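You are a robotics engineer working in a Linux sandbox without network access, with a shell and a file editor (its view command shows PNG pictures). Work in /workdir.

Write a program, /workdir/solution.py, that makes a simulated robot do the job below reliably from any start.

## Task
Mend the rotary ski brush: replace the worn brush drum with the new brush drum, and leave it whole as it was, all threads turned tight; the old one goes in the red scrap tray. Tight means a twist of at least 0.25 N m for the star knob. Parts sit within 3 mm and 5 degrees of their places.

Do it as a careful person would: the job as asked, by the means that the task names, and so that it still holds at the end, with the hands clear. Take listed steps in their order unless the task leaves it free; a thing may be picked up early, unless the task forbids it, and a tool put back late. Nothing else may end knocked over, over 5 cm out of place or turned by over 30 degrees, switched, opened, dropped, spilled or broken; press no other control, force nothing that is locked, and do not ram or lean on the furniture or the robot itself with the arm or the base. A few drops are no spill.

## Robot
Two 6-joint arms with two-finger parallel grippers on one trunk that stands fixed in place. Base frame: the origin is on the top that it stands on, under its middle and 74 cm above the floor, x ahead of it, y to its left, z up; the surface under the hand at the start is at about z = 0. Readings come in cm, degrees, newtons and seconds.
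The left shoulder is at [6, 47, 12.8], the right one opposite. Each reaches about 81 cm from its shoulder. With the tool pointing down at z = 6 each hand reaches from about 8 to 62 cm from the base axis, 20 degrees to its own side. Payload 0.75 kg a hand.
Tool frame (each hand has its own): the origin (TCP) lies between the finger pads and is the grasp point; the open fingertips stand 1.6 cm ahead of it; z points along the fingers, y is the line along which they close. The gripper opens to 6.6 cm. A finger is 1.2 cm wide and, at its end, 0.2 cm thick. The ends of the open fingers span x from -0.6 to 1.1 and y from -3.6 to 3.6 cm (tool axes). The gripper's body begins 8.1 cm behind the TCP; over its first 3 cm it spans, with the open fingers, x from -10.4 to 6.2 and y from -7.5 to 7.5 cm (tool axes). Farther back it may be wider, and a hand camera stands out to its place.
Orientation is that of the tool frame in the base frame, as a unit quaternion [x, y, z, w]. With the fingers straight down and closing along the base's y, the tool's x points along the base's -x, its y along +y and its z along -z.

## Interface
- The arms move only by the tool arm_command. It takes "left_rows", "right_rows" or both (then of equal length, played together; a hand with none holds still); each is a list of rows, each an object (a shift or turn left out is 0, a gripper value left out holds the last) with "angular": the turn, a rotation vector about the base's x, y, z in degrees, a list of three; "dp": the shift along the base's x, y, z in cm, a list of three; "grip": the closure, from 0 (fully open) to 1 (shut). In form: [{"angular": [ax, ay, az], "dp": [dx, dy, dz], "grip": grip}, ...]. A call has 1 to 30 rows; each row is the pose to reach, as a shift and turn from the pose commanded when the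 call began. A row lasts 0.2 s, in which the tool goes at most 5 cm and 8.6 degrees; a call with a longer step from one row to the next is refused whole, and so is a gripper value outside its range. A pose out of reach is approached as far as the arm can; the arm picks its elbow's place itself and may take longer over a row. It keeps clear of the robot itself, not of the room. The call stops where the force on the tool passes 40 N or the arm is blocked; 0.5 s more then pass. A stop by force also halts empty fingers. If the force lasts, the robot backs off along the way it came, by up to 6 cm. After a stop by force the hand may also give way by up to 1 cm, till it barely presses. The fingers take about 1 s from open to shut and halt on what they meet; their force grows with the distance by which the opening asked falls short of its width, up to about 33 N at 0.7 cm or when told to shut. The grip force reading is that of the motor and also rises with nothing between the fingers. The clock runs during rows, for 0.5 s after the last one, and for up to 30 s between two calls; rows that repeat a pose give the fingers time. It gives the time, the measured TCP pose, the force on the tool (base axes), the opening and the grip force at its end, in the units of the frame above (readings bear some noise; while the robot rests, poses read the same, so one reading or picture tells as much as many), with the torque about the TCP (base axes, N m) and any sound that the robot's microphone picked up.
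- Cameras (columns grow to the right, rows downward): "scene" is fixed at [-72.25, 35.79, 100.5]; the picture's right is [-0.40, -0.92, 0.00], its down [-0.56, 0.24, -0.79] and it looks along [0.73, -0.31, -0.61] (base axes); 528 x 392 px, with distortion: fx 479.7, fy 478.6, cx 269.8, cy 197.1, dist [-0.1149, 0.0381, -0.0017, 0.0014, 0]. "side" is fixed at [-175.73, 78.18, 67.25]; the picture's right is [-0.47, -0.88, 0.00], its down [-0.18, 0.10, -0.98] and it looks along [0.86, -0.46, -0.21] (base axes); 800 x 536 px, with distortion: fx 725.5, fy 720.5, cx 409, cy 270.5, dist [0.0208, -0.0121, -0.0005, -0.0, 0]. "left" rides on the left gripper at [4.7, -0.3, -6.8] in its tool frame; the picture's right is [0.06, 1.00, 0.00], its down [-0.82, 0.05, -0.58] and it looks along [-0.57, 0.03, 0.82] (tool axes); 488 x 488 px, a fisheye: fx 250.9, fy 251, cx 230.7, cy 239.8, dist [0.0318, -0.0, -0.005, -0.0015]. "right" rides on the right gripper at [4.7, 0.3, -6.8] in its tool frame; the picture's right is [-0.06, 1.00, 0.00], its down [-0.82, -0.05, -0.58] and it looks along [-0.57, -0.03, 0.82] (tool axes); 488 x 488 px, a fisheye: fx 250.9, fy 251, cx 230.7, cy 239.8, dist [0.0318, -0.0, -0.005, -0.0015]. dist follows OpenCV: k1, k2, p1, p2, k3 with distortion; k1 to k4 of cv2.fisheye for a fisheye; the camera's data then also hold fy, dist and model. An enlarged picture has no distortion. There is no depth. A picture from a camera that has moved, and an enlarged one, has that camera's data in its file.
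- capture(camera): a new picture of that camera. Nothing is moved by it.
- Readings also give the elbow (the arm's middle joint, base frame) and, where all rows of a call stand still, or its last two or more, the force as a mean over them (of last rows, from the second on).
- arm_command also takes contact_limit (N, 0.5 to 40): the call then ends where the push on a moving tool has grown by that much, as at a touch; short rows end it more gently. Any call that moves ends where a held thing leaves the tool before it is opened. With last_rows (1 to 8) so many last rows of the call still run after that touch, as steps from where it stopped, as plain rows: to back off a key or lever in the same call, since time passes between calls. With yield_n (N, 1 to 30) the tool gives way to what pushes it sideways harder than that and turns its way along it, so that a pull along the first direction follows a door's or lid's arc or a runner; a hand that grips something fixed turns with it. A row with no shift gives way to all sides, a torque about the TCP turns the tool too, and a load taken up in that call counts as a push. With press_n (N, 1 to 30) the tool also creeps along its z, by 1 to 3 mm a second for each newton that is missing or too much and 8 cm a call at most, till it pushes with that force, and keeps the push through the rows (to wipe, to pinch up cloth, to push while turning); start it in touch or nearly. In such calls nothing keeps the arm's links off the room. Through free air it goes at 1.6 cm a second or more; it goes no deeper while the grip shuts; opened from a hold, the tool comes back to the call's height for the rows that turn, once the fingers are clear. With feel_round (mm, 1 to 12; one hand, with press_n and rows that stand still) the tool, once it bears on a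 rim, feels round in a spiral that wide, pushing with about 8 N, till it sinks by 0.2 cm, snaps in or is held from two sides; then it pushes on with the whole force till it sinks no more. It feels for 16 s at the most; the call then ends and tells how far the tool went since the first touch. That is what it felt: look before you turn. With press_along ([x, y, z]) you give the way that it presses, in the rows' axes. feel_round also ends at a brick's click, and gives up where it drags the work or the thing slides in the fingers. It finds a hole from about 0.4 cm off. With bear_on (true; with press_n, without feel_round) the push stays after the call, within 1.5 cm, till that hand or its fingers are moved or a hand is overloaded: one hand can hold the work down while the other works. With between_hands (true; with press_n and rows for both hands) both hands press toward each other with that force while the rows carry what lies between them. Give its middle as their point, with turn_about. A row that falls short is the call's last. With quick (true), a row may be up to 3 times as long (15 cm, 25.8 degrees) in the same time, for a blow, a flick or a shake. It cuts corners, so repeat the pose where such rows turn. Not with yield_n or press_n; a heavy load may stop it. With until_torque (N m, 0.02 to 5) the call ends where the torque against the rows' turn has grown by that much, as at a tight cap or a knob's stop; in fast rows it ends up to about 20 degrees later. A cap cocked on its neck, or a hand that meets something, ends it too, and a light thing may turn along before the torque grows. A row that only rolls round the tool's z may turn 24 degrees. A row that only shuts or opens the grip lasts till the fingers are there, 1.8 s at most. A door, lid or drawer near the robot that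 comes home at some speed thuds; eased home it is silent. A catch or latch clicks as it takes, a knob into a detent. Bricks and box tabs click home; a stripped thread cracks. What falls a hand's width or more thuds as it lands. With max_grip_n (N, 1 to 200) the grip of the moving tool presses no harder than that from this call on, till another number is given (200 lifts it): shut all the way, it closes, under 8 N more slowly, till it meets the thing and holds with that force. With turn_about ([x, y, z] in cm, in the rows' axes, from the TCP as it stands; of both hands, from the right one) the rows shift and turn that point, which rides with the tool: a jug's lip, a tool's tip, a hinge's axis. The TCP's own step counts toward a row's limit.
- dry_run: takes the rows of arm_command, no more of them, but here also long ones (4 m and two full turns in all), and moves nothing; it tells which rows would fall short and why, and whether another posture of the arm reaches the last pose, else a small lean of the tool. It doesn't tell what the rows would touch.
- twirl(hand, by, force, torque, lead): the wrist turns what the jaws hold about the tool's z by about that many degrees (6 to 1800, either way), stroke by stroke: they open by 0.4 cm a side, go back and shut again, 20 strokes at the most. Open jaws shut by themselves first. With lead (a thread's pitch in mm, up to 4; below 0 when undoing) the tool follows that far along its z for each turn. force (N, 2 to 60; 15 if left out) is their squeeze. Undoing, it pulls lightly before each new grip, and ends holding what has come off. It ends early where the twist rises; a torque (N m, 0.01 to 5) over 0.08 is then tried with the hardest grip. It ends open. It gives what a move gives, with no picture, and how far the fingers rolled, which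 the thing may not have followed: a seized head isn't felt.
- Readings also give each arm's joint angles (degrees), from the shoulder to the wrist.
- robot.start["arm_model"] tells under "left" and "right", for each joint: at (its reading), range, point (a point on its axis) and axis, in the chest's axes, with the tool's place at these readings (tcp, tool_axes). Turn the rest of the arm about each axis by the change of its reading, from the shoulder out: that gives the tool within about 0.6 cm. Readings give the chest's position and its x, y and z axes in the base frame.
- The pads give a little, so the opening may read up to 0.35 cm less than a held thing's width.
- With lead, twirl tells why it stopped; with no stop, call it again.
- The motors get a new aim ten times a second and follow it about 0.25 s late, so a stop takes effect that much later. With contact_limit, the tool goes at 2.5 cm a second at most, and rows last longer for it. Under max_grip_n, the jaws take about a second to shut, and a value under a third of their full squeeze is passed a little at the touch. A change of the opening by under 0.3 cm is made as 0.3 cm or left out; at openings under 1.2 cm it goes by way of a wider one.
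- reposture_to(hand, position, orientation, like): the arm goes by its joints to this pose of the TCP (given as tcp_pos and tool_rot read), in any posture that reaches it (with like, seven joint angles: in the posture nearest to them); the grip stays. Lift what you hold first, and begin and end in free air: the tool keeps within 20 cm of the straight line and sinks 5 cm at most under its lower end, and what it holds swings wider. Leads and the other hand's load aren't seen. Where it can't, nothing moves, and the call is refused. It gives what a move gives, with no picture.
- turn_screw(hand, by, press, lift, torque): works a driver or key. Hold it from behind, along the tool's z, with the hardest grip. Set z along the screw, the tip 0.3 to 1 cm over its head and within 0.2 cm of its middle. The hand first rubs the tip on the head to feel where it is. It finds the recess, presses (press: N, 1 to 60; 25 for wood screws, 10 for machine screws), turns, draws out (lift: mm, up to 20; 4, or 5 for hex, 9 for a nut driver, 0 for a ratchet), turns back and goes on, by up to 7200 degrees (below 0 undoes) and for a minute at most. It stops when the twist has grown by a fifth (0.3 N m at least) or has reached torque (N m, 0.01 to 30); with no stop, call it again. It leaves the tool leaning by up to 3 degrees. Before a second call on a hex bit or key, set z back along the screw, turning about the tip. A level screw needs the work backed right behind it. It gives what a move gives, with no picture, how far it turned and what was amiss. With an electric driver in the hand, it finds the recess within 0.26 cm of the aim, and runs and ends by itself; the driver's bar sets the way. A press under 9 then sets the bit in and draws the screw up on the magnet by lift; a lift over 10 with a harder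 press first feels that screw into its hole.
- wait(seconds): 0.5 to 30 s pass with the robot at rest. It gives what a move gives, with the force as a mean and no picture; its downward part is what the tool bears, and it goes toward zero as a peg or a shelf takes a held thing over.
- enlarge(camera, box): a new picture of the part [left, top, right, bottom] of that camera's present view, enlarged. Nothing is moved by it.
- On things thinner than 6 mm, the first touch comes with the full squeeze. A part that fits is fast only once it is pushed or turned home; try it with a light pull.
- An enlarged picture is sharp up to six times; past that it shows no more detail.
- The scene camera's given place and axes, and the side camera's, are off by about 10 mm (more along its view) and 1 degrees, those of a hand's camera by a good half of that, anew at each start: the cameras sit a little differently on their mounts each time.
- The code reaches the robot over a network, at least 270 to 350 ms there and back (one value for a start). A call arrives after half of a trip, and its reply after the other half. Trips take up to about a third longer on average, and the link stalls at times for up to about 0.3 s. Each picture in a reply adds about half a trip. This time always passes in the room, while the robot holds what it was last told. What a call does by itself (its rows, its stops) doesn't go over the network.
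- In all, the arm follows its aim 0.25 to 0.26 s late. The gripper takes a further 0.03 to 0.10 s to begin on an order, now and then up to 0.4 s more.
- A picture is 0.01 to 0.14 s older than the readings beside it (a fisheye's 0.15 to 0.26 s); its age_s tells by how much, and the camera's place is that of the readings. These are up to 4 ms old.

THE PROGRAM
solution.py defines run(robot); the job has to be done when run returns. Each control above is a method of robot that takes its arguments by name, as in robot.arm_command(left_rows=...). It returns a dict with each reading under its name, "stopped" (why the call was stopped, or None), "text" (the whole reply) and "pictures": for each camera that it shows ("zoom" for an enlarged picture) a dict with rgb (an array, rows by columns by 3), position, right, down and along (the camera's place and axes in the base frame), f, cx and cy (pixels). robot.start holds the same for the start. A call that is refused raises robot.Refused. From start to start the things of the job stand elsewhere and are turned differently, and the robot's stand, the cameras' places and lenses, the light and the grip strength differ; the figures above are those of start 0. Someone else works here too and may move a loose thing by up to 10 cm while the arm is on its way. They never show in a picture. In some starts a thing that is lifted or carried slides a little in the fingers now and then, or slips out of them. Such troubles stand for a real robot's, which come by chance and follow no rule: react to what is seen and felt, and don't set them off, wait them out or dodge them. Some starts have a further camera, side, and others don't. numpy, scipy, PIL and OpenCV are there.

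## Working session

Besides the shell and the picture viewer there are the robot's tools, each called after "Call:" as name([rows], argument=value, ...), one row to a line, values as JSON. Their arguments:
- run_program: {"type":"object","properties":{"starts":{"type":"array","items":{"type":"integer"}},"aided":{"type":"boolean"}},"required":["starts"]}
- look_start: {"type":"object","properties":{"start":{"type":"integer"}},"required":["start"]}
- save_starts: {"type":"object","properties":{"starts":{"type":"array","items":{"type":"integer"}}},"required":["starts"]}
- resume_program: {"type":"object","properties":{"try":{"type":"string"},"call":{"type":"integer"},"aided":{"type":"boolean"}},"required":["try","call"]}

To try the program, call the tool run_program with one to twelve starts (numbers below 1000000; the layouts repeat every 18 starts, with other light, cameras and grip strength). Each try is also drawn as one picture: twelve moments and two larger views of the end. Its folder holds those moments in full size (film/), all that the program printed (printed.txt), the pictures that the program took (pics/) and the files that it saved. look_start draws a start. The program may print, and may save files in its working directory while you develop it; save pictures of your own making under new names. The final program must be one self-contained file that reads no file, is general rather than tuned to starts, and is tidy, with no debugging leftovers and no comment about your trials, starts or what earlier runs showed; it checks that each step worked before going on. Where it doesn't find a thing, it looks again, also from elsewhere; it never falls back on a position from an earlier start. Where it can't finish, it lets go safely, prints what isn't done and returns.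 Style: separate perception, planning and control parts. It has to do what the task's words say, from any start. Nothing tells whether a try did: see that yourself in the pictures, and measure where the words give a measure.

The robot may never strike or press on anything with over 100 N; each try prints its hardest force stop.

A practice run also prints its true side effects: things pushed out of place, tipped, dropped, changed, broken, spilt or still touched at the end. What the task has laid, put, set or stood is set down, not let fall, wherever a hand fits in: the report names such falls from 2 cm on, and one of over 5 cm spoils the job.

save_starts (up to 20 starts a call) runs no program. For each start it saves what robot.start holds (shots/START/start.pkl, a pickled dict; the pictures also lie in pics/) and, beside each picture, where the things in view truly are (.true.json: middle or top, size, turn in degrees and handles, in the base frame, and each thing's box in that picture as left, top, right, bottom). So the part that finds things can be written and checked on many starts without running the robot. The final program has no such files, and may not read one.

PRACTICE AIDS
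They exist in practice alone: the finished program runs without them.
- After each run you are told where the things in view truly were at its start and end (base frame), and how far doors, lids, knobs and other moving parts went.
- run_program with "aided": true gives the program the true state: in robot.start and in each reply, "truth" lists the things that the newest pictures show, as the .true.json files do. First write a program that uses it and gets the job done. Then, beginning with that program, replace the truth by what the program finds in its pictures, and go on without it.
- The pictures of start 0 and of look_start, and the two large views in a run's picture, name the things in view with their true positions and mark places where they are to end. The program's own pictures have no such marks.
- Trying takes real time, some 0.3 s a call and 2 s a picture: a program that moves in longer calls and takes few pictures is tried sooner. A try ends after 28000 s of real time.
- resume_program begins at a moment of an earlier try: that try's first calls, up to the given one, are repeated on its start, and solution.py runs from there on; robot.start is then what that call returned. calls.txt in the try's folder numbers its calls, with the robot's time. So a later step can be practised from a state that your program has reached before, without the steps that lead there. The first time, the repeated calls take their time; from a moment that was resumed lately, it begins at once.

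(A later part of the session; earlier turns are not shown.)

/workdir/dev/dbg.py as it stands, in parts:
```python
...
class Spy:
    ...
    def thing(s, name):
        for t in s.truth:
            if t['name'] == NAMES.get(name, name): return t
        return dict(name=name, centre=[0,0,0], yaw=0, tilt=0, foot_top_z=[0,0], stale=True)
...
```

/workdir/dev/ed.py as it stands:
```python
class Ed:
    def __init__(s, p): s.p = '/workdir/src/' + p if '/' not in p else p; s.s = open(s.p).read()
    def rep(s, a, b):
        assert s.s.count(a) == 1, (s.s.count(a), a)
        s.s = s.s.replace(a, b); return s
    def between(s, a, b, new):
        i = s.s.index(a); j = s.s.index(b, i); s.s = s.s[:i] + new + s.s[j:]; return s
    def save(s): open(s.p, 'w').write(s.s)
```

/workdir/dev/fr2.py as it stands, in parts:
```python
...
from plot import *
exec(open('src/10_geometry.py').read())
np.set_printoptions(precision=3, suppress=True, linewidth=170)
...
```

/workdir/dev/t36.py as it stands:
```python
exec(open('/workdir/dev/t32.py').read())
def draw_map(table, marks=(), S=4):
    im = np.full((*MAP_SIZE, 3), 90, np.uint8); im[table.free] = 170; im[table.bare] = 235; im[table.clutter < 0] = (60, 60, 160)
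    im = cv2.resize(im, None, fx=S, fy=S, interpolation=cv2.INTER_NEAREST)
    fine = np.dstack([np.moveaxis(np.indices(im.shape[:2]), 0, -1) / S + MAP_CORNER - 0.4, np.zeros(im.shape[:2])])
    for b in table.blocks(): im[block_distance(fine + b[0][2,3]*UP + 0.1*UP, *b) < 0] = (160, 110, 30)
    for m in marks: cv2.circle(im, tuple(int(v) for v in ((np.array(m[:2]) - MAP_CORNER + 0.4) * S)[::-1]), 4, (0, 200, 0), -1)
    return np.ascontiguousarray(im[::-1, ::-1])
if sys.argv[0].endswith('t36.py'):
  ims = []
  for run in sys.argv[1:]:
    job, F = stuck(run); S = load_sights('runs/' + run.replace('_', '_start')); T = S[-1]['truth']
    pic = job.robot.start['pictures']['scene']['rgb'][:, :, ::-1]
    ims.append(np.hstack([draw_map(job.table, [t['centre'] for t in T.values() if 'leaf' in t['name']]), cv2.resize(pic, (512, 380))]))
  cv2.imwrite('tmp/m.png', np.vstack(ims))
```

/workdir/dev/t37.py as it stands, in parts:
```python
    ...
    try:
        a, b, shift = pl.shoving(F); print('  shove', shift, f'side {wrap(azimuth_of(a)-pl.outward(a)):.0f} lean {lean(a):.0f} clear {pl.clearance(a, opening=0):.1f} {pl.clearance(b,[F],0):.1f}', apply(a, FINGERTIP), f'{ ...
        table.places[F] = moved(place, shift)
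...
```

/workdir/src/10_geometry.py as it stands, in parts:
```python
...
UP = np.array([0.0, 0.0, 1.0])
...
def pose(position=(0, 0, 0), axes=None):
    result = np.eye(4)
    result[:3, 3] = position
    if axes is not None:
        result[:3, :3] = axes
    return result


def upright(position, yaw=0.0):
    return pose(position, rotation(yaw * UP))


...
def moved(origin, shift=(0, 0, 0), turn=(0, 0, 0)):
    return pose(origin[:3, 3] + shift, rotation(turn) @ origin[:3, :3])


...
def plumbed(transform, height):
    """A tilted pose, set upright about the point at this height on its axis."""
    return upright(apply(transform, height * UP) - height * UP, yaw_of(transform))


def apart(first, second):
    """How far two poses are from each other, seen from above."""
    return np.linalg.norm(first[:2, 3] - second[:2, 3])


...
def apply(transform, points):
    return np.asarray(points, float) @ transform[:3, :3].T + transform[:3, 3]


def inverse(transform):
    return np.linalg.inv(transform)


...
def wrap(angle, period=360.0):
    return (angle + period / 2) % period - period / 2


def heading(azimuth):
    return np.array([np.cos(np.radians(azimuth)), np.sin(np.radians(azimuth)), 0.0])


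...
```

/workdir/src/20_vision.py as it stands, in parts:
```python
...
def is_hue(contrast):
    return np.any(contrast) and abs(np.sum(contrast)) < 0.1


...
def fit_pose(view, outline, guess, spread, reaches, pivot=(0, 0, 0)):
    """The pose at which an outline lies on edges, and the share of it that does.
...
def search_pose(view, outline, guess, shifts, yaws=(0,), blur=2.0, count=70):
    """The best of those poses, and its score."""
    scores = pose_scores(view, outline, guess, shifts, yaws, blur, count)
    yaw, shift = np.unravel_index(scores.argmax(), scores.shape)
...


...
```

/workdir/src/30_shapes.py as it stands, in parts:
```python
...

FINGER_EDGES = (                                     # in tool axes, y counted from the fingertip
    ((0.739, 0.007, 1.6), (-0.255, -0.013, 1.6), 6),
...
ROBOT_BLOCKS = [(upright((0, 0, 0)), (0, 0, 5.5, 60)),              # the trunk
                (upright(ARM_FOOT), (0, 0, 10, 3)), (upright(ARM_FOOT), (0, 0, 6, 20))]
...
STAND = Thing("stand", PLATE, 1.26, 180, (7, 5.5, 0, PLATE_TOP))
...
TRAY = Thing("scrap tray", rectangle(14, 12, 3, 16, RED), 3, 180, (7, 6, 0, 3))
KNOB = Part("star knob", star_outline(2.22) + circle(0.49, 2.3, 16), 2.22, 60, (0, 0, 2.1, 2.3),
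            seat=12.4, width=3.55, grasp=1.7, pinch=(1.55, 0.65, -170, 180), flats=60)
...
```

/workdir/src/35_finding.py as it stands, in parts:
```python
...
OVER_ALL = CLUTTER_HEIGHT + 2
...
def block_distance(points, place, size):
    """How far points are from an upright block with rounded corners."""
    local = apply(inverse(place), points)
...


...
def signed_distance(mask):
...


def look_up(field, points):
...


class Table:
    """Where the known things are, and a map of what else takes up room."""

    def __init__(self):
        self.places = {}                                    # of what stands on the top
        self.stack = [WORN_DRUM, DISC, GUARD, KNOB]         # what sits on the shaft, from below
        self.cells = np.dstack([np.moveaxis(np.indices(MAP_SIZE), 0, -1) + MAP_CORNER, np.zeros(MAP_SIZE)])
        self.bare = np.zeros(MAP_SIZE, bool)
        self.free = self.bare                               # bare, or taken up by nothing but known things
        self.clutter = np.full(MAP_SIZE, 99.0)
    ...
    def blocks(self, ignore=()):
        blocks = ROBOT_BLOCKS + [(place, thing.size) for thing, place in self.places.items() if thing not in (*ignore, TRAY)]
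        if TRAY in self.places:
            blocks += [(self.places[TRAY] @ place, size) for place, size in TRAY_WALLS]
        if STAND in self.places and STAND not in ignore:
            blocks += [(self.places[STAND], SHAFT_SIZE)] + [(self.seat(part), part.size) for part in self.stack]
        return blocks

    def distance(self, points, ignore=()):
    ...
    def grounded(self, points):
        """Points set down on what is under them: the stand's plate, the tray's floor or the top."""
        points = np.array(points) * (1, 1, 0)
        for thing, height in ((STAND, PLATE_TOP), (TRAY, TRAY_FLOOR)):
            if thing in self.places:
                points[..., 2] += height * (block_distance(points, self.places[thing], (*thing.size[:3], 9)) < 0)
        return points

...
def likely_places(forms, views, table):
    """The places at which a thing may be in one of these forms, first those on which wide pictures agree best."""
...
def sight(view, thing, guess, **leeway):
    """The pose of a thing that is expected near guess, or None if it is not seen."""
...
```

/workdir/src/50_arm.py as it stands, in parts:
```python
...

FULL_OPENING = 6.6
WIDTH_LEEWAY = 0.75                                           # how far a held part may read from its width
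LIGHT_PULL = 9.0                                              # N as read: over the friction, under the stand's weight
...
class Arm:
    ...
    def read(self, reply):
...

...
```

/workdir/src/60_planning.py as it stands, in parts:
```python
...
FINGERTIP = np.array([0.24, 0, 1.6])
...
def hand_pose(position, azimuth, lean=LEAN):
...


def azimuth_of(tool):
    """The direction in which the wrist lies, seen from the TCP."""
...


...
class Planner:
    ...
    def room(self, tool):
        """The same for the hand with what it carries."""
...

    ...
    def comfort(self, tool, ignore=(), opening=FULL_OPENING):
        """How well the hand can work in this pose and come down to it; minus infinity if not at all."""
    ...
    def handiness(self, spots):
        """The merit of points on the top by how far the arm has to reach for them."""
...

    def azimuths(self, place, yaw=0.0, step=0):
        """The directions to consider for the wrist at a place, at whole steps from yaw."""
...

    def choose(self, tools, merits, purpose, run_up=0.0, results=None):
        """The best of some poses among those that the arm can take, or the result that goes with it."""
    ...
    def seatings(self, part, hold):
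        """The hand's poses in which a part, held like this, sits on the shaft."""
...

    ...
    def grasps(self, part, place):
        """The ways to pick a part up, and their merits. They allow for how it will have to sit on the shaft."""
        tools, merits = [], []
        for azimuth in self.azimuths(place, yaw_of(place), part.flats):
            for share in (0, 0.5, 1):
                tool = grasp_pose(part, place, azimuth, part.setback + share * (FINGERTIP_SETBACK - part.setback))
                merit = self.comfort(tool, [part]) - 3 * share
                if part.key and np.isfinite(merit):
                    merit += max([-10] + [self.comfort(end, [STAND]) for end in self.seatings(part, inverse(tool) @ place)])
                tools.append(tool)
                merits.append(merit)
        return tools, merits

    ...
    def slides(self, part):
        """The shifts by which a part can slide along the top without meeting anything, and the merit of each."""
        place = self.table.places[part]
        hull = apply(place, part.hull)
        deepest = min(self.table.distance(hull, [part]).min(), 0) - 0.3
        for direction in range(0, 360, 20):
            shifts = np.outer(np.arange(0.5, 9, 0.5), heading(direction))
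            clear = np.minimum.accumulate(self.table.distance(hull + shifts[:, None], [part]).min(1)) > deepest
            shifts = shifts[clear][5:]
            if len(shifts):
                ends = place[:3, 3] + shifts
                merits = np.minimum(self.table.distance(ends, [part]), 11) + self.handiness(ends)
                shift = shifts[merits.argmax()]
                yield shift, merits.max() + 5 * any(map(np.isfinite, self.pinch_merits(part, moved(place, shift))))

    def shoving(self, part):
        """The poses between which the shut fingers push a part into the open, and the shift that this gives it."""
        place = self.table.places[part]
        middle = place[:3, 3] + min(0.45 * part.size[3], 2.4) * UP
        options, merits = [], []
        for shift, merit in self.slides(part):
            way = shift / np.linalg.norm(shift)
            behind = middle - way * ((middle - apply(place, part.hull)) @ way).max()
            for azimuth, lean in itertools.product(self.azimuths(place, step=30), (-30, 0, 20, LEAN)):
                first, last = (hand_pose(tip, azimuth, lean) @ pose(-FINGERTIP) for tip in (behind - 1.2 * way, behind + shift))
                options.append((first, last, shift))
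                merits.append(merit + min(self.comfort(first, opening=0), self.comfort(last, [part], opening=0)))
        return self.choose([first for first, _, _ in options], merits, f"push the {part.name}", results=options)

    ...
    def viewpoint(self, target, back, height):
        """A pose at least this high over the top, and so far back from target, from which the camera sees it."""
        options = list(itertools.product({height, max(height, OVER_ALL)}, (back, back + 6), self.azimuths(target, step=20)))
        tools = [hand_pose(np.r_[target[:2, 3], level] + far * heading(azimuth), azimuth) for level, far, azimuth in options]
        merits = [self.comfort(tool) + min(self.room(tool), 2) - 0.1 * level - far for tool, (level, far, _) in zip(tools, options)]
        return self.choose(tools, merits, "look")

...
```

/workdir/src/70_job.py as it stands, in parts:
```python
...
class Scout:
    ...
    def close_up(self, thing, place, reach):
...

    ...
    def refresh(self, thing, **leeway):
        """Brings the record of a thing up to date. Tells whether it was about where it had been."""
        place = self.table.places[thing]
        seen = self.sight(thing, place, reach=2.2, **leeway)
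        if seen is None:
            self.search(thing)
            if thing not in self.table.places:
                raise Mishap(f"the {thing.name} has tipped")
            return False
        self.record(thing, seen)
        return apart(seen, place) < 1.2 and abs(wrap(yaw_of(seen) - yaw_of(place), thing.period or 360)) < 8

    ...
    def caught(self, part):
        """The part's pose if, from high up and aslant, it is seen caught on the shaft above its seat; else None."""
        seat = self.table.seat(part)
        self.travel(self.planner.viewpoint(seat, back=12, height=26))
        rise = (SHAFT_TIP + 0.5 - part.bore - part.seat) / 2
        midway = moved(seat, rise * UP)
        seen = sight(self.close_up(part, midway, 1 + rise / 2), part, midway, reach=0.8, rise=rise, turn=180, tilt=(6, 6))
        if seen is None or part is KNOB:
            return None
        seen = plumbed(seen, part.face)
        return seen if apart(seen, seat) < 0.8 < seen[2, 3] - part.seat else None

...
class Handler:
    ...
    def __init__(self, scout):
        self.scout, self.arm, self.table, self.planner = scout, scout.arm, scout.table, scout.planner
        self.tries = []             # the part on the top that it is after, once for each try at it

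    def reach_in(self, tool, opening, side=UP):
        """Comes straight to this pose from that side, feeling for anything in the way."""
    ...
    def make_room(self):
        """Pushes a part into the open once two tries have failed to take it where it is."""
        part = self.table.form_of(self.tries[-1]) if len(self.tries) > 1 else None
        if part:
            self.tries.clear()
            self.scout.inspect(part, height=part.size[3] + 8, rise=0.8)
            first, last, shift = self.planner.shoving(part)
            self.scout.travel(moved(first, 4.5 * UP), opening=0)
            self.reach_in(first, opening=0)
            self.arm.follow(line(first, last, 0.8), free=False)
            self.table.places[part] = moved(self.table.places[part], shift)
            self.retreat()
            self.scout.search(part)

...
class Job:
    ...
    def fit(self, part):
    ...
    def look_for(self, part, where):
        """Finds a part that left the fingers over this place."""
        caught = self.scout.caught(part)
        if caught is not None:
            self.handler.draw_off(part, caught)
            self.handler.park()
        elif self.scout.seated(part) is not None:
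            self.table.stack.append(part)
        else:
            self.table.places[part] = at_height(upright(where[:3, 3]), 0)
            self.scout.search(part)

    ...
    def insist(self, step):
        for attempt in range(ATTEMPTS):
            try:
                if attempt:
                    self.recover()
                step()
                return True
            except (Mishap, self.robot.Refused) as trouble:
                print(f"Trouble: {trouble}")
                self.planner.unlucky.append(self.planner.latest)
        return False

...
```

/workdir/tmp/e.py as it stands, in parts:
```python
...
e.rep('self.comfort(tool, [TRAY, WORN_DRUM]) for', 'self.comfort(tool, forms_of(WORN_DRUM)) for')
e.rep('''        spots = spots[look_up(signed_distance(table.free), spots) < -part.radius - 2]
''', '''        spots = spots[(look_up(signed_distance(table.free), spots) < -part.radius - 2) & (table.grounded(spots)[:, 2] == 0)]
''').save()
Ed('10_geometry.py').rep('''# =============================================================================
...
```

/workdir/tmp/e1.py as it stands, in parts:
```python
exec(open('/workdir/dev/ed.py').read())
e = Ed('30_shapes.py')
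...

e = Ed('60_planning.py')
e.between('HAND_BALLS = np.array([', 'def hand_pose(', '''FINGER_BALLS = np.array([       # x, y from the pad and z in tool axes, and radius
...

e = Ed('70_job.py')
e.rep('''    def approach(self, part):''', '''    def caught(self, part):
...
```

```bash
cd /workdir; sed -i 's/^exec(open(.\/workdir\/dev\/t32.py.).read())$/exec(open("\/workdir\/dev\/t32.py").read().split("if __name__")[0])/' dev/t36.py; python3 dev/t36.py 041_162 041_166; grep -E "make_room|MOVED|MISHAP|>>" runs/046_start164/log.txt | grep -v "make_room" | cut -c1-200 | head -40
```

```text
   ** MOVED 229 arm_command dust guard [11.5, -15.4, 7.8] -> [24.6, -42.0, 2.4] yaw -45.0 -80.0 tilt 84
!!!! MISHAP 249 600.8 the hand has no room to pinch the dust guard p[ 23.91 -42.65  12.22] az-80 err[-0.07 -0.22  0.22] w6.6 F[6.2, -0.4, 1.0] Tz-0.01
!!!! MISHAP 257 613.7 the hand has no room to pinch the dust guard p[ 23.95 -42.22  12.04] az-60 err[-0.05  0.03  0.04] w6.6 F[5.0, -0.2, -0.8] Tz-0.06
   ** MOVED 269 arm_command dust guard [24.6, -42.0, 2.4] -> [25.6, -46.1, 2.4] yaw -80.0 -79.0 tilt 84
!!!! MISHAP 283 676.7 the hand has no room to pinch the dust guard p[ 24.89 -46.84  12.19] az-80 err[-0.07  0.08  0.19] w6.6 F[5.1, -2.3, -0.3] Tz0.04
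!!!! MISHAP 291 690.0 the hand has no room to pinch the dust guard p[ 25.01 -46.86  12.03] az-60 err[ 0.01 -0.08  0.03] w6.6 F[3.1, -1.0, 0.8] Tz-0.08
   ** MOVED 303 arm_command dust guard [25.7, -46.5, 2.4] -> [25.1, -41.9, 2.4] yaw -79.0 -80.0 tilt 84
!!!! MISHAP 317 748.7 the hand has no room to pinch the dust guard p[ 24.49 -42.11  12.2 ] az-40 err[ 0.07 -0.1   0.2 ] w6.6 F[6.4, -0.5, -0.9] Tz0.04
!!!! MISHAP 325 762.0 the hand has no room to pinch the dust guard p[ 24.42 -42.03  12.32] az-100 err[-0.06 -0.14  0.32] w6.6 F[3.1, -1.6, 1.2] Tz0.14
   ** MOVED 337 arm_command dust guard [25.1, -41.6, 2.4] -> [26.0, -45.1, 2.4] yaw -79.0 -76.0 tilt 84
!!!! MISHAP 351 825.8 the hand has no room to pinch the dust guard p[ 25.3  -46.06  12.07] az-40 err[-0.05 -0.12  0.07] w6.6 F[6.7, -0.5, -0.1] Tz-0.1
   >> 365 ["right hand out of reach, approached as far as the arm can: row 1 (row 1: the arm would meet the robot's body; short by 0.6 cm and 0.0 degrees)"]
!!!! MISHAP 366 851.9 the arm was stopped on its way p[ 21.4  -46.84   3.3 ] az13 err[-0.17  0.06  0.6 ] w4.4 F[0.5, -1.4, 3.7] Tz0.09
   ** MOVED 378 arm_command dust guard [26.2, -45.5, 2.4] -> [25.7, -42.6, 2.4] yaw -76.0 -82.0 tilt 84
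!!!! MISHAP 392 903.8 the hand has no room to pinch the dust guard p[ 24.9  -42.53  11.95] az-20 err[-0.08  0.09 -0.05] w6.6 F[6.1, 0.3, -0.8] Tz-0.09
!!!! MISHAP 400 916.0 the hand has no room to pinch the dust guard p[ 24.92 -42.44  12.09] az-80 err[-0.11  0.07  0.09] w6.6 F[5.9, -1.6, 1.0] Tz0.04
   ** MOVED 412 arm_command dust guard [25.6, -42.2, 2.4] -> [26.3, -44.9, 2.4] yaw -80.0 -73.0 tilt 84
   >> 432 ["right hand out of reach, approached as far as the arm can: row 1 (row 1: the arm would meet the robot's body; short by 0.7 cm and 0.0 degrees)"]
!!!! MISHAP 433 982.8 the arm was stopped on its way p[ 21.7  -46.85   3.24] az17 err[-0.15  0.    0.51] w4.38 F[0.1, -1.5, 1.7] Tz-0.06
   >> 447 ["right hand out of reach, approached as far as the arm can: row 1 (row 1: the arm would meet the robot's body; short by 0.5 cm and 0.0 degrees)"]
!!!! MISHAP 448 1009.2 the arm was stopped on its way p[ 21.74 -46.93   3.17] az17 err[-0.17 -0.17  0.44] w4.38 F[0.4, -2.1, 3.1] Tz0.1
   ** MOVED 460 arm_command dust guard [26.5, -45.1, 2.4] -> [25.9, -42.6, 2.4] yaw -73.0 -81.0 tilt 84
!!!! MISHAP 474 1060.8 the hand has no room to pinch the dust guard p[ 24.92 -42.52  11.87] az-60 err[-0.37  0.07 -0.13] w6.6 F[5.2, -1.0, 0.3] Tz-0.11
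!!!! MISHAP 482 1073.1 the hand has no room to pinch the dust guard p[ 25.22 -42.36  29.97] az-80 err[-0.13  0.21 -0.03] w6.6 F[4.5, -0.8, 2.6] Tz0.03
   ** MOVED 494 arm_command dust guard [26.0, -42.2, 2.4] -> [26.5, -44.4, 2.4] yaw -79.0 -73.0 tilt 84
```

View /workdir/tmp/m.png

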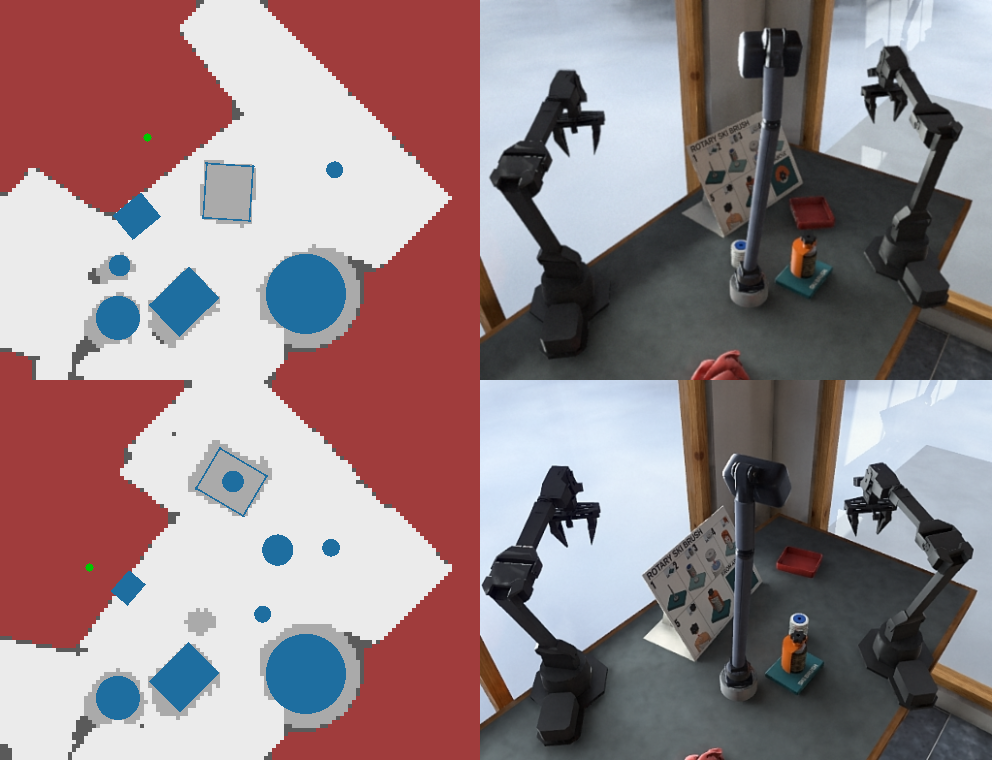

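```bash
cd /workdir; cp -r src old/src_2145; python3 - <<'E'
exec(open('/workdir/dev/ed.py').read())
Ed('60_planning.py').rep('''[part]), 11) + self.handiness(ends)''', '''[part]), 11) + 2 * self.handiness(ends)''').rep('''    def shoving(self, part):
        """The poses between which the shut fingers push a part into the open, and the shift that this gives it."""
''', '''    def shoving(self, part, aside):
        """The poses between which the shut fingers push a part into the open, and the shift that this gives it.
        A push aside of its middle (by this share of its half width) turns it as well."""
''').rep('''            behind = middle - way * ((middle - apply(place, part.hull)) @ way).max()
''', '''            behind = middle - way * ((middle - apply(place, part.hull)) @ way).max() + aside * part.size[1] * np.cross(UP, way)
''').save()
Ed('70_job.py').rep('''        self.tries = []             # the part on the top that it is after, once for each try at it
''', '''        self.tries = []             # the part on the top that it is after, once for each try at it
        self.asides = itertools.cycle((0, 0.7, -0.7))
''').rep('self.planner.shoving(part)', 'self.planner.shoving(part, next(self.asides))').rep('''        if seen is None or part is KNOB:
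            return None
        seen = plumbed''', '''        if seen is None:
            return None
        seen = plumbed''').rep('''        caught = self.scout.caught(part)
''', '''        caught = None if part is KNOB else self.scout.caught(part)
''').rep('''            except (Mishap, self.robot.Refused) as trouble:
''', '''            except Exception as trouble:        # a mishap, a refused call or anything unforeseen
''').save()
s = open('src/10_geometry.py').read()
open('src/10_geometry.py', 'w').write('''"""Mends the rotary ski brush with the right arm and its hand camera.

The star knob, the dust guard and the clamp disc come off the shaft and are parked on the top. The worn drum is set
in the scrap tray, the new one goes on, the parts go back in their order, and the knob is turned tight.

Perception   fits the outlines of the things to pictures, and maps the bare top between them.
Planning     chooses poses and ways in which the hand has room.
Control      moves the arm, checks each step, and recovers a part that was moved or has slipped.
"""

''' + s)
E
cat src/55_calib.py | head -3; tail -3 src/35_finding.py; tail -3 src/50_arm.py; head -3 src/50_arm.py; ls src; awk 'length > 130 {print FILENAME": "FNR": "length}' src/*.py; grep -n "self.robot" src/70_job.py
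```

```text
def calibrate_mount(arm, picture):
    """Finds the camera's true seat on the hand from the fingers in its picture. Tells whether it did."""
    view, fingers = View(picture, arm.stated_mount), finger_outline(arm.opening)
    return place if share > SURE else None


        return self.view(self.robot.enlarge(camera="right", box=box)["pictures"]["zoom"], through_load)


# =============================================================================
# Control: the arm and its camera
# =============================================================================
10_geometry.py
20_vision.py
30_shapes.py
35_finding.py
50_arm.py
55_calib.py
60_planning.py
70_job.py
src/60_planning.py: 278: 132
src/70_job.py: 528: 134
491:        self.robot = robot
```

```bash
cd /workdir; mv src/55_calib.py src/40_calib.py; mv src/60_planning.py src/45_planning.py; python3 - <<'E'
exec(open('/workdir/dev/ed.py').read())
s = open('src/40_calib.py').read()
open('src/40_calib.py', 'w').write('''# =============================================================================
# Perception: where the camera and the hand truly are
# =============================================================================

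''' + s)
Ed('50_arm.py').rep('FULL_OPENING = 6.6\n', '').save()
Ed('30_shapes.py').rep('FINGER_EDGES = (  ', 'FULL_OPENING = 6.6\nFINGER_EDGES = (  ').save()
E
awk 'length > 120 {print FILENAME":"FNR": "$0}' src/*.py
```

```text
src/20_vision.py:100:                 field = np.dstack([gx, gy]) / np.sqrt(gx * gx + gy * gy + (0.08 if is_hue(contrast) else 0.02) ** 2)[..., None]
src/35_finding.py:77:         blocks = ROBOT_BLOCKS + [(place, thing.size) for thing, place in self.places.items() if thing not in (*ignore, TRAY)]
src/35_finding.py:142:         found.append((sum(max(score, 0) ** 3 for _, score, _ in checks), form, *max(checks, key=lambda check: check[1])))
src/35_finding.py:181:         rough, _ = search_pose(view, thing.outline, plumbed(found, thing.face), np.zeros((1, 3)), range(-30, 30, 2), count=200)
src/35_finding.py:182:         found, share = max((found, share), fit_pose(view, thing.outline, rough, spread, (8, 4), face), key=lambda fit: fit[1])
src/45_planning.py:164:                     merit += max([-10] + [self.comfort(end, [STAND]) for end in self.seatings(part, inverse(tool) @ place)])
src/45_planning.py:205:             behind = middle - way * ((middle - apply(place, part.hull)) @ way).max() + aside * part.size[1] * np.cross(UP, way)
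src/45_planning.py:207:                 first, last = (hand_pose(tip, azimuth, lean) @ pose(-FINGERTIP) for tip in (behind - 1.2 * way, behind + shift))
src/45_planning.py:243:         spots = spots[(look_up(signed_distance(table.free), spots) < -part.radius - 2) & (table.grounded(spots)[:, 2] == 0)]
src/45_planning.py:276:         options = list(itertools.product({height, max(height, OVER_ALL)}, (back, back + 6), self.azimuths(target, step=20)))
src/45_planning.py:277:         tools = [hand_pose(np.r_[target[:2, 3], level] + far * heading(azimuth), azimuth) for level, far, azimuth in options]
src/45_planning.py:278:         merits = [self.comfort(tool) + min(self.room(tool), 2) - 0.1 * level - far for tool, (level, far, _) in zip(tools, options)]
src/70_job.py:62:         """Has a close look at each place till it sees one of these forms. Gives that form and its pose, or None twice."""
src/70_job.py:99:         """Looks for a thing that is not where it was, and may have fallen over: from above that place, then from all over."""
src/70_job.py:106:             places = [place for place in likely_places(forms, [view], table) if all(apart(place, old) > 3 for old in tried)]
src/70_job.py:172:         seen = sight(self.close_up(part, midway, 1 + rise / 2), part, midway, reach=0.8, rise=rise, turn=180, tilt=(6, 6))
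src/70_job.py:330:             tool = min(self.planner.seatings(part, arm.hold), key=lambda end: abs(wrap(azimuth_of(end) - azimuth_of(tool))))
src/70_job.py:528:         return self.scrapped and drum is not None and block_distance(drum[:3, 3], self.table.places[TRAY], (*TRAY.size[:3], 9)) < -2.5
```

```bash
cd /workdir; python3 - <<'E'
exec(open('/workdir/dev/ed.py').read())
Ed('20_vision.py').rep('''                field = np.dstack([gx, gy]) / np.sqrt(gx * gx + gy * gy + (0.08 if is_hue(contrast) else 0.02) ** 2)[..., None]
''', '''                faint = 0.08 if is_hue(contrast) else 0.02
                field = np.dstack([gx, gy]) / np.sqrt(gx * gx + gy * gy + faint ** 2)[..., None]
''').save()
Ed('35_finding.py').rep('''        blocks = ROBOT_BLOCKS + [(place, thing.size) for thing, place in self.places.items() if thing not in (*ignore, TRAY)]
''', '''        blocks = [(place, thing.size) for thing, place in self.places.items() if thing not in (*ignore, TRAY)]
''').rep('''for part in self.stack]
        return blocks
''', '''for part in self.stack]
        return ROBOT_BLOCKS + blocks
''').rep('''        found.append((sum(max(score, 0) ** 3 for _, score, _ in checks), form, *max(checks, key=lambda check: check[1])))
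''', '''        agreement = sum(max(score, 0) ** 3 for _, score, _ in checks)
        found.append((agreement, form, *max(checks, key=lambda check: check[1])))
''').rep('''        rough, _ = search_pose(view, thing.outline, plumbed(found, thing.face), np.zeros((1, 3)), range(-30, 30, 2), count=200)
        found, share = max((found, share), fit_pose(view, thing.outline, rough, spread, (8, 4), face), key=lambda fit: fit[1])
''', '''        standing = plumbed(found, thing.face)
        rough, _ = search_pose(view, thing.outline, standing, np.zeros((1, 3)), range(-30, 30, 2), count=200)
        again = fit_pose(view, thing.outline, rough, spread, (8, 4), face)
        found, share = max((found, share), again, key=lambda fit: fit[1])
''').rep('''class Table:
''', '''def footprint_distance(points, place, thing):
    """How far points are outside the patch of the top that a thing stands on; negative within it."""
    return block_distance(points * (1, 1, 0), place, (*thing.size[:3], np.inf))


class Table:
''').rep('''(block_distance(points, self.places[thing], (*thing.size[:3], 9)) < 0)''', '''(footprint_distance(points, self.places[thing], thing) < 0)''').save()
Ed('45_planning.py').rep('''                    merit += max([-10] + [self.comfort(end, [STAND]) for end in self.seatings(part, inverse(tool) @ place)])
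''', '''                    ends = self.seatings(part, inverse(tool) @ place)
                    merit += max([-10] + [self.comfort(end, [STAND]) for end in ends])
''').rep('''            behind = middle - way * ((middle - apply(place, part.hull)) @ way).max() + aside * part.size[1] * np.cross(UP, way)
''', '''            touch = middle - way * ((middle - apply(place, part.hull)) @ way).max()
            touch += aside * part.size[1] * np.cross(UP, way)
''').rep('''                first, last = (hand_pose(tip, azimuth, lean) @ pose(-FINGERTIP) for tip in (behind - 1.2 * way, behind + shift))
''', '''                first = hand_pose(touch - 1.2 * way, azimuth, lean) @ pose(-FINGERTIP)
                last = moved(first, 1.2 * way + shift)
''').rep('''        spots = spots[(look_up(signed_distance(table.free), spots) < -part.radius - 2) & (table.grounded(spots)[:, 2] == 0)]
''', '''        spots = spots[look_up(signed_distance(table.free), spots) < -part.radius - 2]
        spots = spots[table.grounded(spots)[:, 2] == 0]
''').between('''        options = list(itertools.product({height''', '''        return self.choose(tools, merits, "look")''', '''        tools, merits = [], []
        for level, far in itertools.product({height, max(height, OVER_ALL)}, (back, back + 6)):
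            for azimuth in self.azimuths(target, step=20):
                tool = hand_pose(np.r_[target[:2, 3], level] + far * heading(azimuth), azimuth)
                tools.append(tool)
                merits.append(self.comfort(tool) + min(self.room(tool), 2) - 0.1 * level - far)
''').save()
Ed('70_job.py').rep('''"""Has a close look at each place till it sees one of these forms. Gives that form and its pose, or None twice."""''', '''"""Looks closely at each place till it sees one of these forms. Gives that form and its pose, or None twice."""''').rep('''"""Looks for a thing that is not where it was, and may have fallen over: from above that place, then from all over."""''', '''"""Looks for a thing that has left its place, and may have fallen over: from above there, then from all over."""''').rep('''            places = [place for place in likely_places(forms, [view], table) if all(apart(place, old) > 3 for old in tried)]
''', '''            places = likely_places(forms, [view], table)
            places = [place for place in places if all(apart(place, old) > 3 for old in tried)]
''').rep('''        seen = sight(self.close_up(part, midway, 1 + rise / 2), part, midway, reach=0.8, rise=rise, turn=180, tilt=(6, 6))
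''', '''        view = self.close_up(part, midway, 1 + rise / 2)
        seen = sight(view, part, midway, reach=0.8, rise=rise, turn=180, tilt=(6, 6))
''').rep('''            tool = min(self.planner.seatings(part, arm.hold), key=lambda end: abs(wrap(azimuth_of(end) - azimuth_of(tool))))
''', '''            ends = self.planner.seatings(part, arm.hold)
            tool = min(ends, key=lambda end: abs(wrap(azimuth_of(end) - azimuth_of(tool))))
''').rep('''        return self.scrapped and drum is not None and block_distance(drum[:3, 3], self.table.places[TRAY], (*TRAY.size[:3], 9)) < -2.5
''', '''        if drum is None or not self.scrapped:
            return False
        return footprint_distance(drum[:3, 3], self.table.places[TRAY], TRAY) < -2.5
''').save()
E
awk 'length > 120 {print FILENAME":"FNR": "$0}' src/*.py; cat src/*.py > tmp/clean.py; python3 -m pyflakes tmp/clean.py 2>&1 | head; python3 - <<'E'
exec(open('/workdir/dev/lib.py').read())
P = upright((10, 5, 0), 30)
print(footprint_distance(np.array([10., 5, 0.4]), P, TRAY), footprint_distance(np.array([[10., 5, 1.8], [20, 5, 0], [15, 7, 0]]), P, TRAY), block_distance(np.array([[10., 5, 1.8], [20, 5, 0], [15, 7, 0]]), P, (7, 6, 0, 9)))
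E
sed -i 's/pl.shoving(F)/pl.shoving(F, 0.7)/' dev/t37.py; timeout 300 python3 dev/t37.py 041_157 041_164 | cut -c1-150 | grep -v slides
```

```text
python3.13: No module named pyflakes
-5.999999999999999 [-6.    1.66 -1.67] [-6.    1.66 -1.67]
041_157 Wside [ 13.86 -25.53   0.66] yaw -123 tilt 9 outward 70 reach 23
   the hand has no room to pinch the worn drum 0.2s
  shove [-6.51 -5.46  0.  ] side -88 lean 42 clear 0.7 0.9 [ 18.89 -23.78   3.06] 3.0s
  then pinch worn drum merit 4.4 side 152 lean -43 clear 0.9
041_164 Gface [ 23.97 -42.36  -0.05] yaw -171 tilt 3 outward 15 reach 19
   the hand has no room to pinch the dust guard 0.0s
  shove [ 3.06 -2.57  0.  ] side -98 lean -30 clear 2.4 5.1 [ 20.86 -36.18   2.13] 3.0s
  then pinch dust guard merit 6.1 side 5 lean -14 clear 1.1
```

```bash
cd /workdir; cat > dev/lint.py <<'E'
import ast, builtins, re, sys
src = open(sys.argv[1]).read(); tree = ast.parse(src)
stored = {n.id for n in ast.walk(tree) if isinstance(n, ast.Name) and isinstance(n.ctx, ast.Store)} | {n.name for n in ast.walk(tree) if isinstance(n, (ast.FunctionDef, ast.ClassDef))} | {n.arg for n in ast.walk(tree) if isinstance(n, ast.arg)} | {(a.asname or a.name) for n in ast.walk(tree) if isinstance(n, (ast.Import, ast.ImportFrom)) for a in n.names} | {n.name for n in ast.walk(tree) if isinstance(n, ast.ExceptHandler)}
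loaded = {n.id for n in ast.walk(tree) if isinstance(n, ast.Name) and isinstance(n.ctx, ast.Load)}
attrs = {n.attr for n in ast.walk(tree) if isinstance(n, ast.Attribute) and isinstance(n.ctx, ast.Load)}
print('undefined', loaded - stored - set(dir(builtins)))
defs = {n.name for n in ast.walk(tree) if isinstance(n, (ast.FunctionDef, ast.ClassDef))} | {t.id for n in tree.body if isinstance(n, ast.Assign) for t in ast.walk(n) if isinstance(t, ast.Name) and isinstance(t.ctx, ast.Store)} | {(a.asname or a.name) for n in tree.body if isinstance(n, (ast.Import, ast.ImportFrom)) for a in n.names}
print('unused', {d for d in defs - loaded - attrs if not d.startswith('__')})
print('unused attrs', {n.attr for n in ast.walk(tree) if isinstance(n, ast.Attribute) and isinstance(n.ctx, ast.Store)} - attrs)
for f in ast.walk(tree):
    if isinstance(f, ast.FunctionDef):
        st = {n.id for n in ast.walk(f) if isinstance(n, ast.Name) and isinstance(n.ctx, ast.Store)} | {a.arg for a in f.args.args}; ld = {n.id for n in ast.walk(f) if isinstance(n, ast.Name) and isinstance(n.ctx, ast.Load)}
        if st - ld - {'_', 'self'}: print('unused local', f.name, st - ld - {'_', 'self'})
E
cat src/*.py > solution.py; python3 dev/lint.py solution.py; python3 -c "import solution"; tail -c 300 solution.py; wc solution.py
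```

```text
undefined set()
unused {'run'}
unused attrs set()
f.scout.travel(hand_pose(*SURVEY[0], 35))


def run(robot):
    job = Job(robot)
    steps = job.steps()
    while steps and job.insist(steps[0][1]):
        steps.pop(0)
    job.insist(job.withdraw)
    print("Not done: " + "; ".join(name for name, _ in steps) if steps else "The brush is mended.")
 2003 11136 96252 solution.py
```

Call:
run_program(starts=[167,168,169,170,171,172], aided=false)

```text
start 167: the program ran to its end; ended at 931 s after 477 calls; force stops 0; side effects: none; picture: runs/049_start167/film.png
truly, at the start (base frame, cm): new brush drum middle [25.4, -36.1, 3.5], turned 178.0 degrees; clamp disc middle [10.6, -16.3, 10.4], turned -45.0 degrees; dust guard middle [11.5, -15.4, 7.8], turned -45.0 degrees; star knob middle [10.6, -16.3, 13.5], turned -45.0 degrees; worn brush drum middle [10.6, -16.3, 6.3], turned -45.0 degrees; scrap top [32.5, -18.4, 0.4], turned 20.0 degrees; red scrap tray middle [32.5, -18.4, 1.5], turned 20.0 degrees
truly, at the end (base frame, cm): new brush drum middle [10.6, -16.3, 6.3], turned -105.0 degrees; clamp disc middle [10.6, -16.3, 10.4], turned -45.0 degrees; dust guard middle [11.4, -15.4, 7.8], turned -43.0 degrees; star knob middle [10.6, -16.3, 13.5], turned -66.0 degrees; worn brush drum middle [32.5, -18.4, 3.9], turned -78.0 degrees; scrap top [32.5, -18.4, 0.4], turned 20.0 degrees; red scrap tray middle [32.5, -18.4, 1.5], turned 20.0 degrees
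The brush is mended.

start 168: the program ran to its end; ended at 1006 s after 538 calls; force stops 0; side effects: none; picture: runs/049_start168/film.png
truly, at the start (base frame, cm): new brush drum middle [55.6, -25.6, 3.5], turned 0.0 degrees; clamp disc middle [10.6, -16.3, 10.4], turned -45.0 degrees; dust guard middle [11.5, -15.4, 7.8], turned -45.0 degrees; star knob middle [10.6, -16.3, 13.5], turned -45.0 degrees; worn brush drum middle [10.6, -16.3, 6.3], turned -45.0 degrees; scrap top [39.5, -21.8, 0.4], turned -160.0 degrees; red scrap tray middle [39.5, -21.8, 1.5], turned -160.0 degrees; brush stand middle [10.6, -16.3, 6.6], turned -45.0 degrees
truly, at the end (base frame, cm): new brush drum middle [10.7, -16.2, 6.3], turned 75.0 degrees; clamp disc middle [10.6, -16.2, 10.4], turned -50.0 degrees; dust guard middle [11.5, -15.3, 7.8], turned -44.0 degrees; star knob middle [10.6, -16.2, 13.5], turned -13.0 degrees; worn brush drum middle [39.4, -21.6, 3.9], turned -85.0 degrees; scrap top [39.5, -21.8, 0.4], turned -160.0 degrees; red scrap tray middle [39.5, -21.8, 1.5], turned -160.0 degrees
Trouble: the dust guard is askew
The brush is mended.

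start 169: the program ran to its end; ended at 934 s after 475 calls; force stops 0; side effects: none; picture: runs/049_start169/film.png
truly, at the start (base frame, cm): new brush drum middle [15.4, -35.8, 3.5], turned 41.0 degrees; clamp disc middle [10.6, -16.3, 10.4], turned -45.0 degrees; dust guard middle [11.5, -15.4, 7.8], turned -45.0 degrees; star knob middle [10.6, -16.3, 13.5], turned -45.0 degrees; worn brush drum middle [10.6, -16.3, 6.3], turned -45.0 degrees; scrap top [33.3, -10.6, 0.4], turned -18.0 degrees; brush stand middle [10.6, -16.3, 6.6], turned -45.0 degrees; red scrap tray middle [33.3, -10.6, 1.5], turned -18.0 degrees
truly, at the end (base frame, cm): new brush drum middle [10.6, -16.2, 6.3], turned 15.0 degrees; clamp disc middle [10.6, -16.2, 10.4], turned -46.0 degrees; dust guard middle [11.4, -15.5, 7.8], turned -45.0 degrees; star knob middle [10.6, -16.3, 13.5], turned -12.0 degrees; worn brush drum middle [33.2, -9.7, 3.9], turned -125.0 degrees; scrap top [33.3, -10.6, 0.4], turned -18.0 degrees; red scrap tray middle [33.3, -10.6, 1.5], turned -18.0 degrees
The brush is mended.

start 170: the program ran to its end; ended at 1018 s after 514 calls; force stops 0; side effects: none; picture: runs/049_start170/film.png
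truly, at the start (base frame, cm): new brush drum middle [15.8, -29.5, 3.5], turned -105.0 degrees; clamp disc middle [10.6, -16.3, 10.4], turned -45.0 degrees; dust guard middle [11.5, -15.4, 7.8], turned -45.0 degrees; star knob middle [10.6, -16.3, 13.5], turned -45.0 degrees; worn brush drum middle [10.6, -16.3, 6.3], turned -45.0 degrees; scrap top [37.4, -26.5, 0.4], turned -165.0 degrees; red scrap tray middle [37.4, -26.5, 1.5], turned -165.0 degrees; brush stand middle [10.6, -16.3, 6.6], turned -45.0 degrees
truly, at the end (base frame, cm): new brush drum middle [10.6, -16.3, 6.3], turned -105.0 degrees; clamp disc middle [10.6, -16.3, 10.4], turned -10.0 degrees; dust guard middle [11.4, -15.4, 7.8], turned -44.0 degrees; star knob middle [10.6, -16.3, 13.5], turned -64.0 degrees; worn brush drum middle [37.5, -26.5, 3.9], turned -92.0 degrees; scrap top [37.4, -26.5, 0.4], turned -165.0 degrees; red scrap tray middle [37.4, -26.5, 1.5], turned -165.0 degrees; leaflet middle [52.2, -4.5, 13.3], turned -40.0 degrees
Trouble: the clamp disc slipped out of the fingers
The brush is mended.

start 171: the program ran to its end; ended at 903 s after 483 calls; force stops 0; side effects: none; picture: runs/049_start171/film.png
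truly, at the start (base frame, cm): new brush drum middle [46.7, -31.5, 3.5], turned 107.0 degrees; clamp disc middle [10.6, -16.3, 10.4], turned -45.0 degrees; dust guard middle [11.5, -15.4, 7.8], turned -45.0 degrees; star knob middle [10.6, -16.3, 13.5], turned -45.0 degrees; worn brush drum middle [10.6, -16.3, 6.3], turned -45.0 degrees; scrap top [33.0, -19.4, 0.4], turned 17.0 degrees; red scrap tray middle [33.0, -19.4, 1.5], turned 17.0 degrees; brush stand middle [10.6, -16.3, 6.6], turned -45.0 degrees
truly, at the end (base frame, cm): new brush drum middle [10.6, -16.2, 6.3], turned -166.0 degrees; clamp disc middle [10.6, -16.2, 10.4], turned -36.0 degrees; dust guard middle [11.5, -15.4, 7.8], turned -44.0 degrees; star knob middle [10.6, -16.3, 13.5], turned -68.0 degrees; worn brush drum middle [33.0, -19.5, 3.9], turned -115.0 degrees; scrap top [33.0, -19.4, 0.4], turned 17.0 degrees; red scrap tray middle [33.0, -19.4, 1.5], turned 17.0 degrees
The brush is mended.

start 172: the program ran to its end; ended at 899 s after 478 calls; force stops 0; side effects: none; picture: runs/049_start172/film.png
truly, at the start (base frame, cm): new brush drum middle [54.5, -29.6, 3.5], turned 87.0 degrees; clamp disc middle [10.6, -16.3, 10.4], turned -45.0 degrees; dust guard middle [11.5, -15.4, 7.8], turned -45.0 degrees; star knob middle [10.6, -16.3, 13.5], turned -45.0 degrees; worn brush drum middle [10.6, -16.3, 6.3], turned -45.0 degrees; scrap top [29.5, -37.0, 0.4], turned -179.0 degrees; red scrap tray middle [29.5, -37.0, 1.5], turned -179.0 degrees; brush stand middle [10.6, -16.3, 6.6], turned -45.0 degrees; leaflet middle [58.3, -7.8, 13.3], turned -48.0 degrees
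truly, at the end (base frame, cm): new brush drum middle [10.6, -16.2, 6.3], turned -165.0 degrees; clamp disc middle [10.6, -16.3, 10.4], turned -46.0 degrees; dust guard middle [11.5, -15.4, 7.8], turned -45.0 degrees; star knob middle [10.6, -16.3, 13.5], turned -13.0 degrees; worn brush drum middle [29.4, -37.3, 3.9], turned -102.0 degrees; scrap top [29.5, -37.0, 0.4], turned -179.0 degrees; red scrap tray middle [29.5, -37.0, 1.5], turned -179.0 degrees; leaflet middle [58.3, -7.8, 13.3], turned -48.0 degrees
The brush is mended.
```

View /workdir/runs/049_start170/film.png

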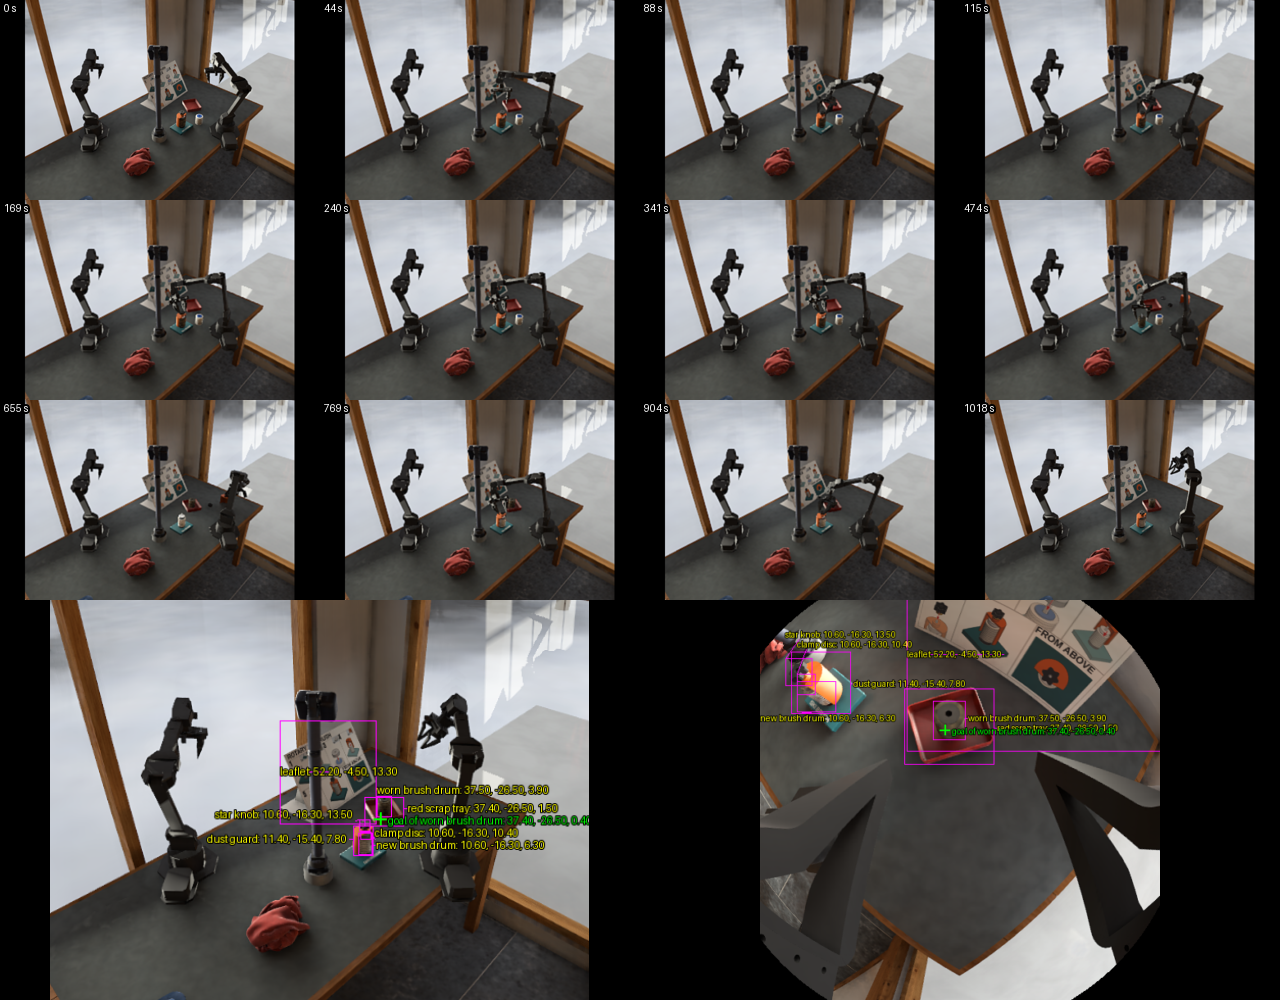

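```bash
cd /workdir; cp solution.py old/solution_2141.py; ls runs/049_start170; tail -40 runs/049_start170/calls.txt | cut -c1-200 | head -30
```

```text
calls.txt
film
film.png
pics
printed.txt
solution.py
475 957.8 s arm_command
476 959.3 s arm_command
477 960.5 s arm_command
478 961.8 s arm_command
479 963.0 s arm_command
480 964.3 s arm_command
481 965.5 s arm_command
482 969.2 s arm_command
483 969.5 s enlarge
484 971.0 s arm_command
485 972.4 s arm_command
486 973.8 s arm_command
487 975.0 s arm_command
488 976.3 s arm_command
489 977.5 s arm_command
490 978.8 s arm_command
491 979.8 s arm_command
492 983.5 s arm_command
493 984.9 s arm_command
494 986.2 s arm_command
495 987.4 s arm_command
496 988.7 s arm_command
497 990.0 s arm_command
498 991.2 s arm_command
499 994.9 s arm_command
500 996.9 s arm_command
501 998.1 s arm_command
502 999.3 s arm_command
503 1000.4 s arm_command
504 1003.1 s arm_command
```

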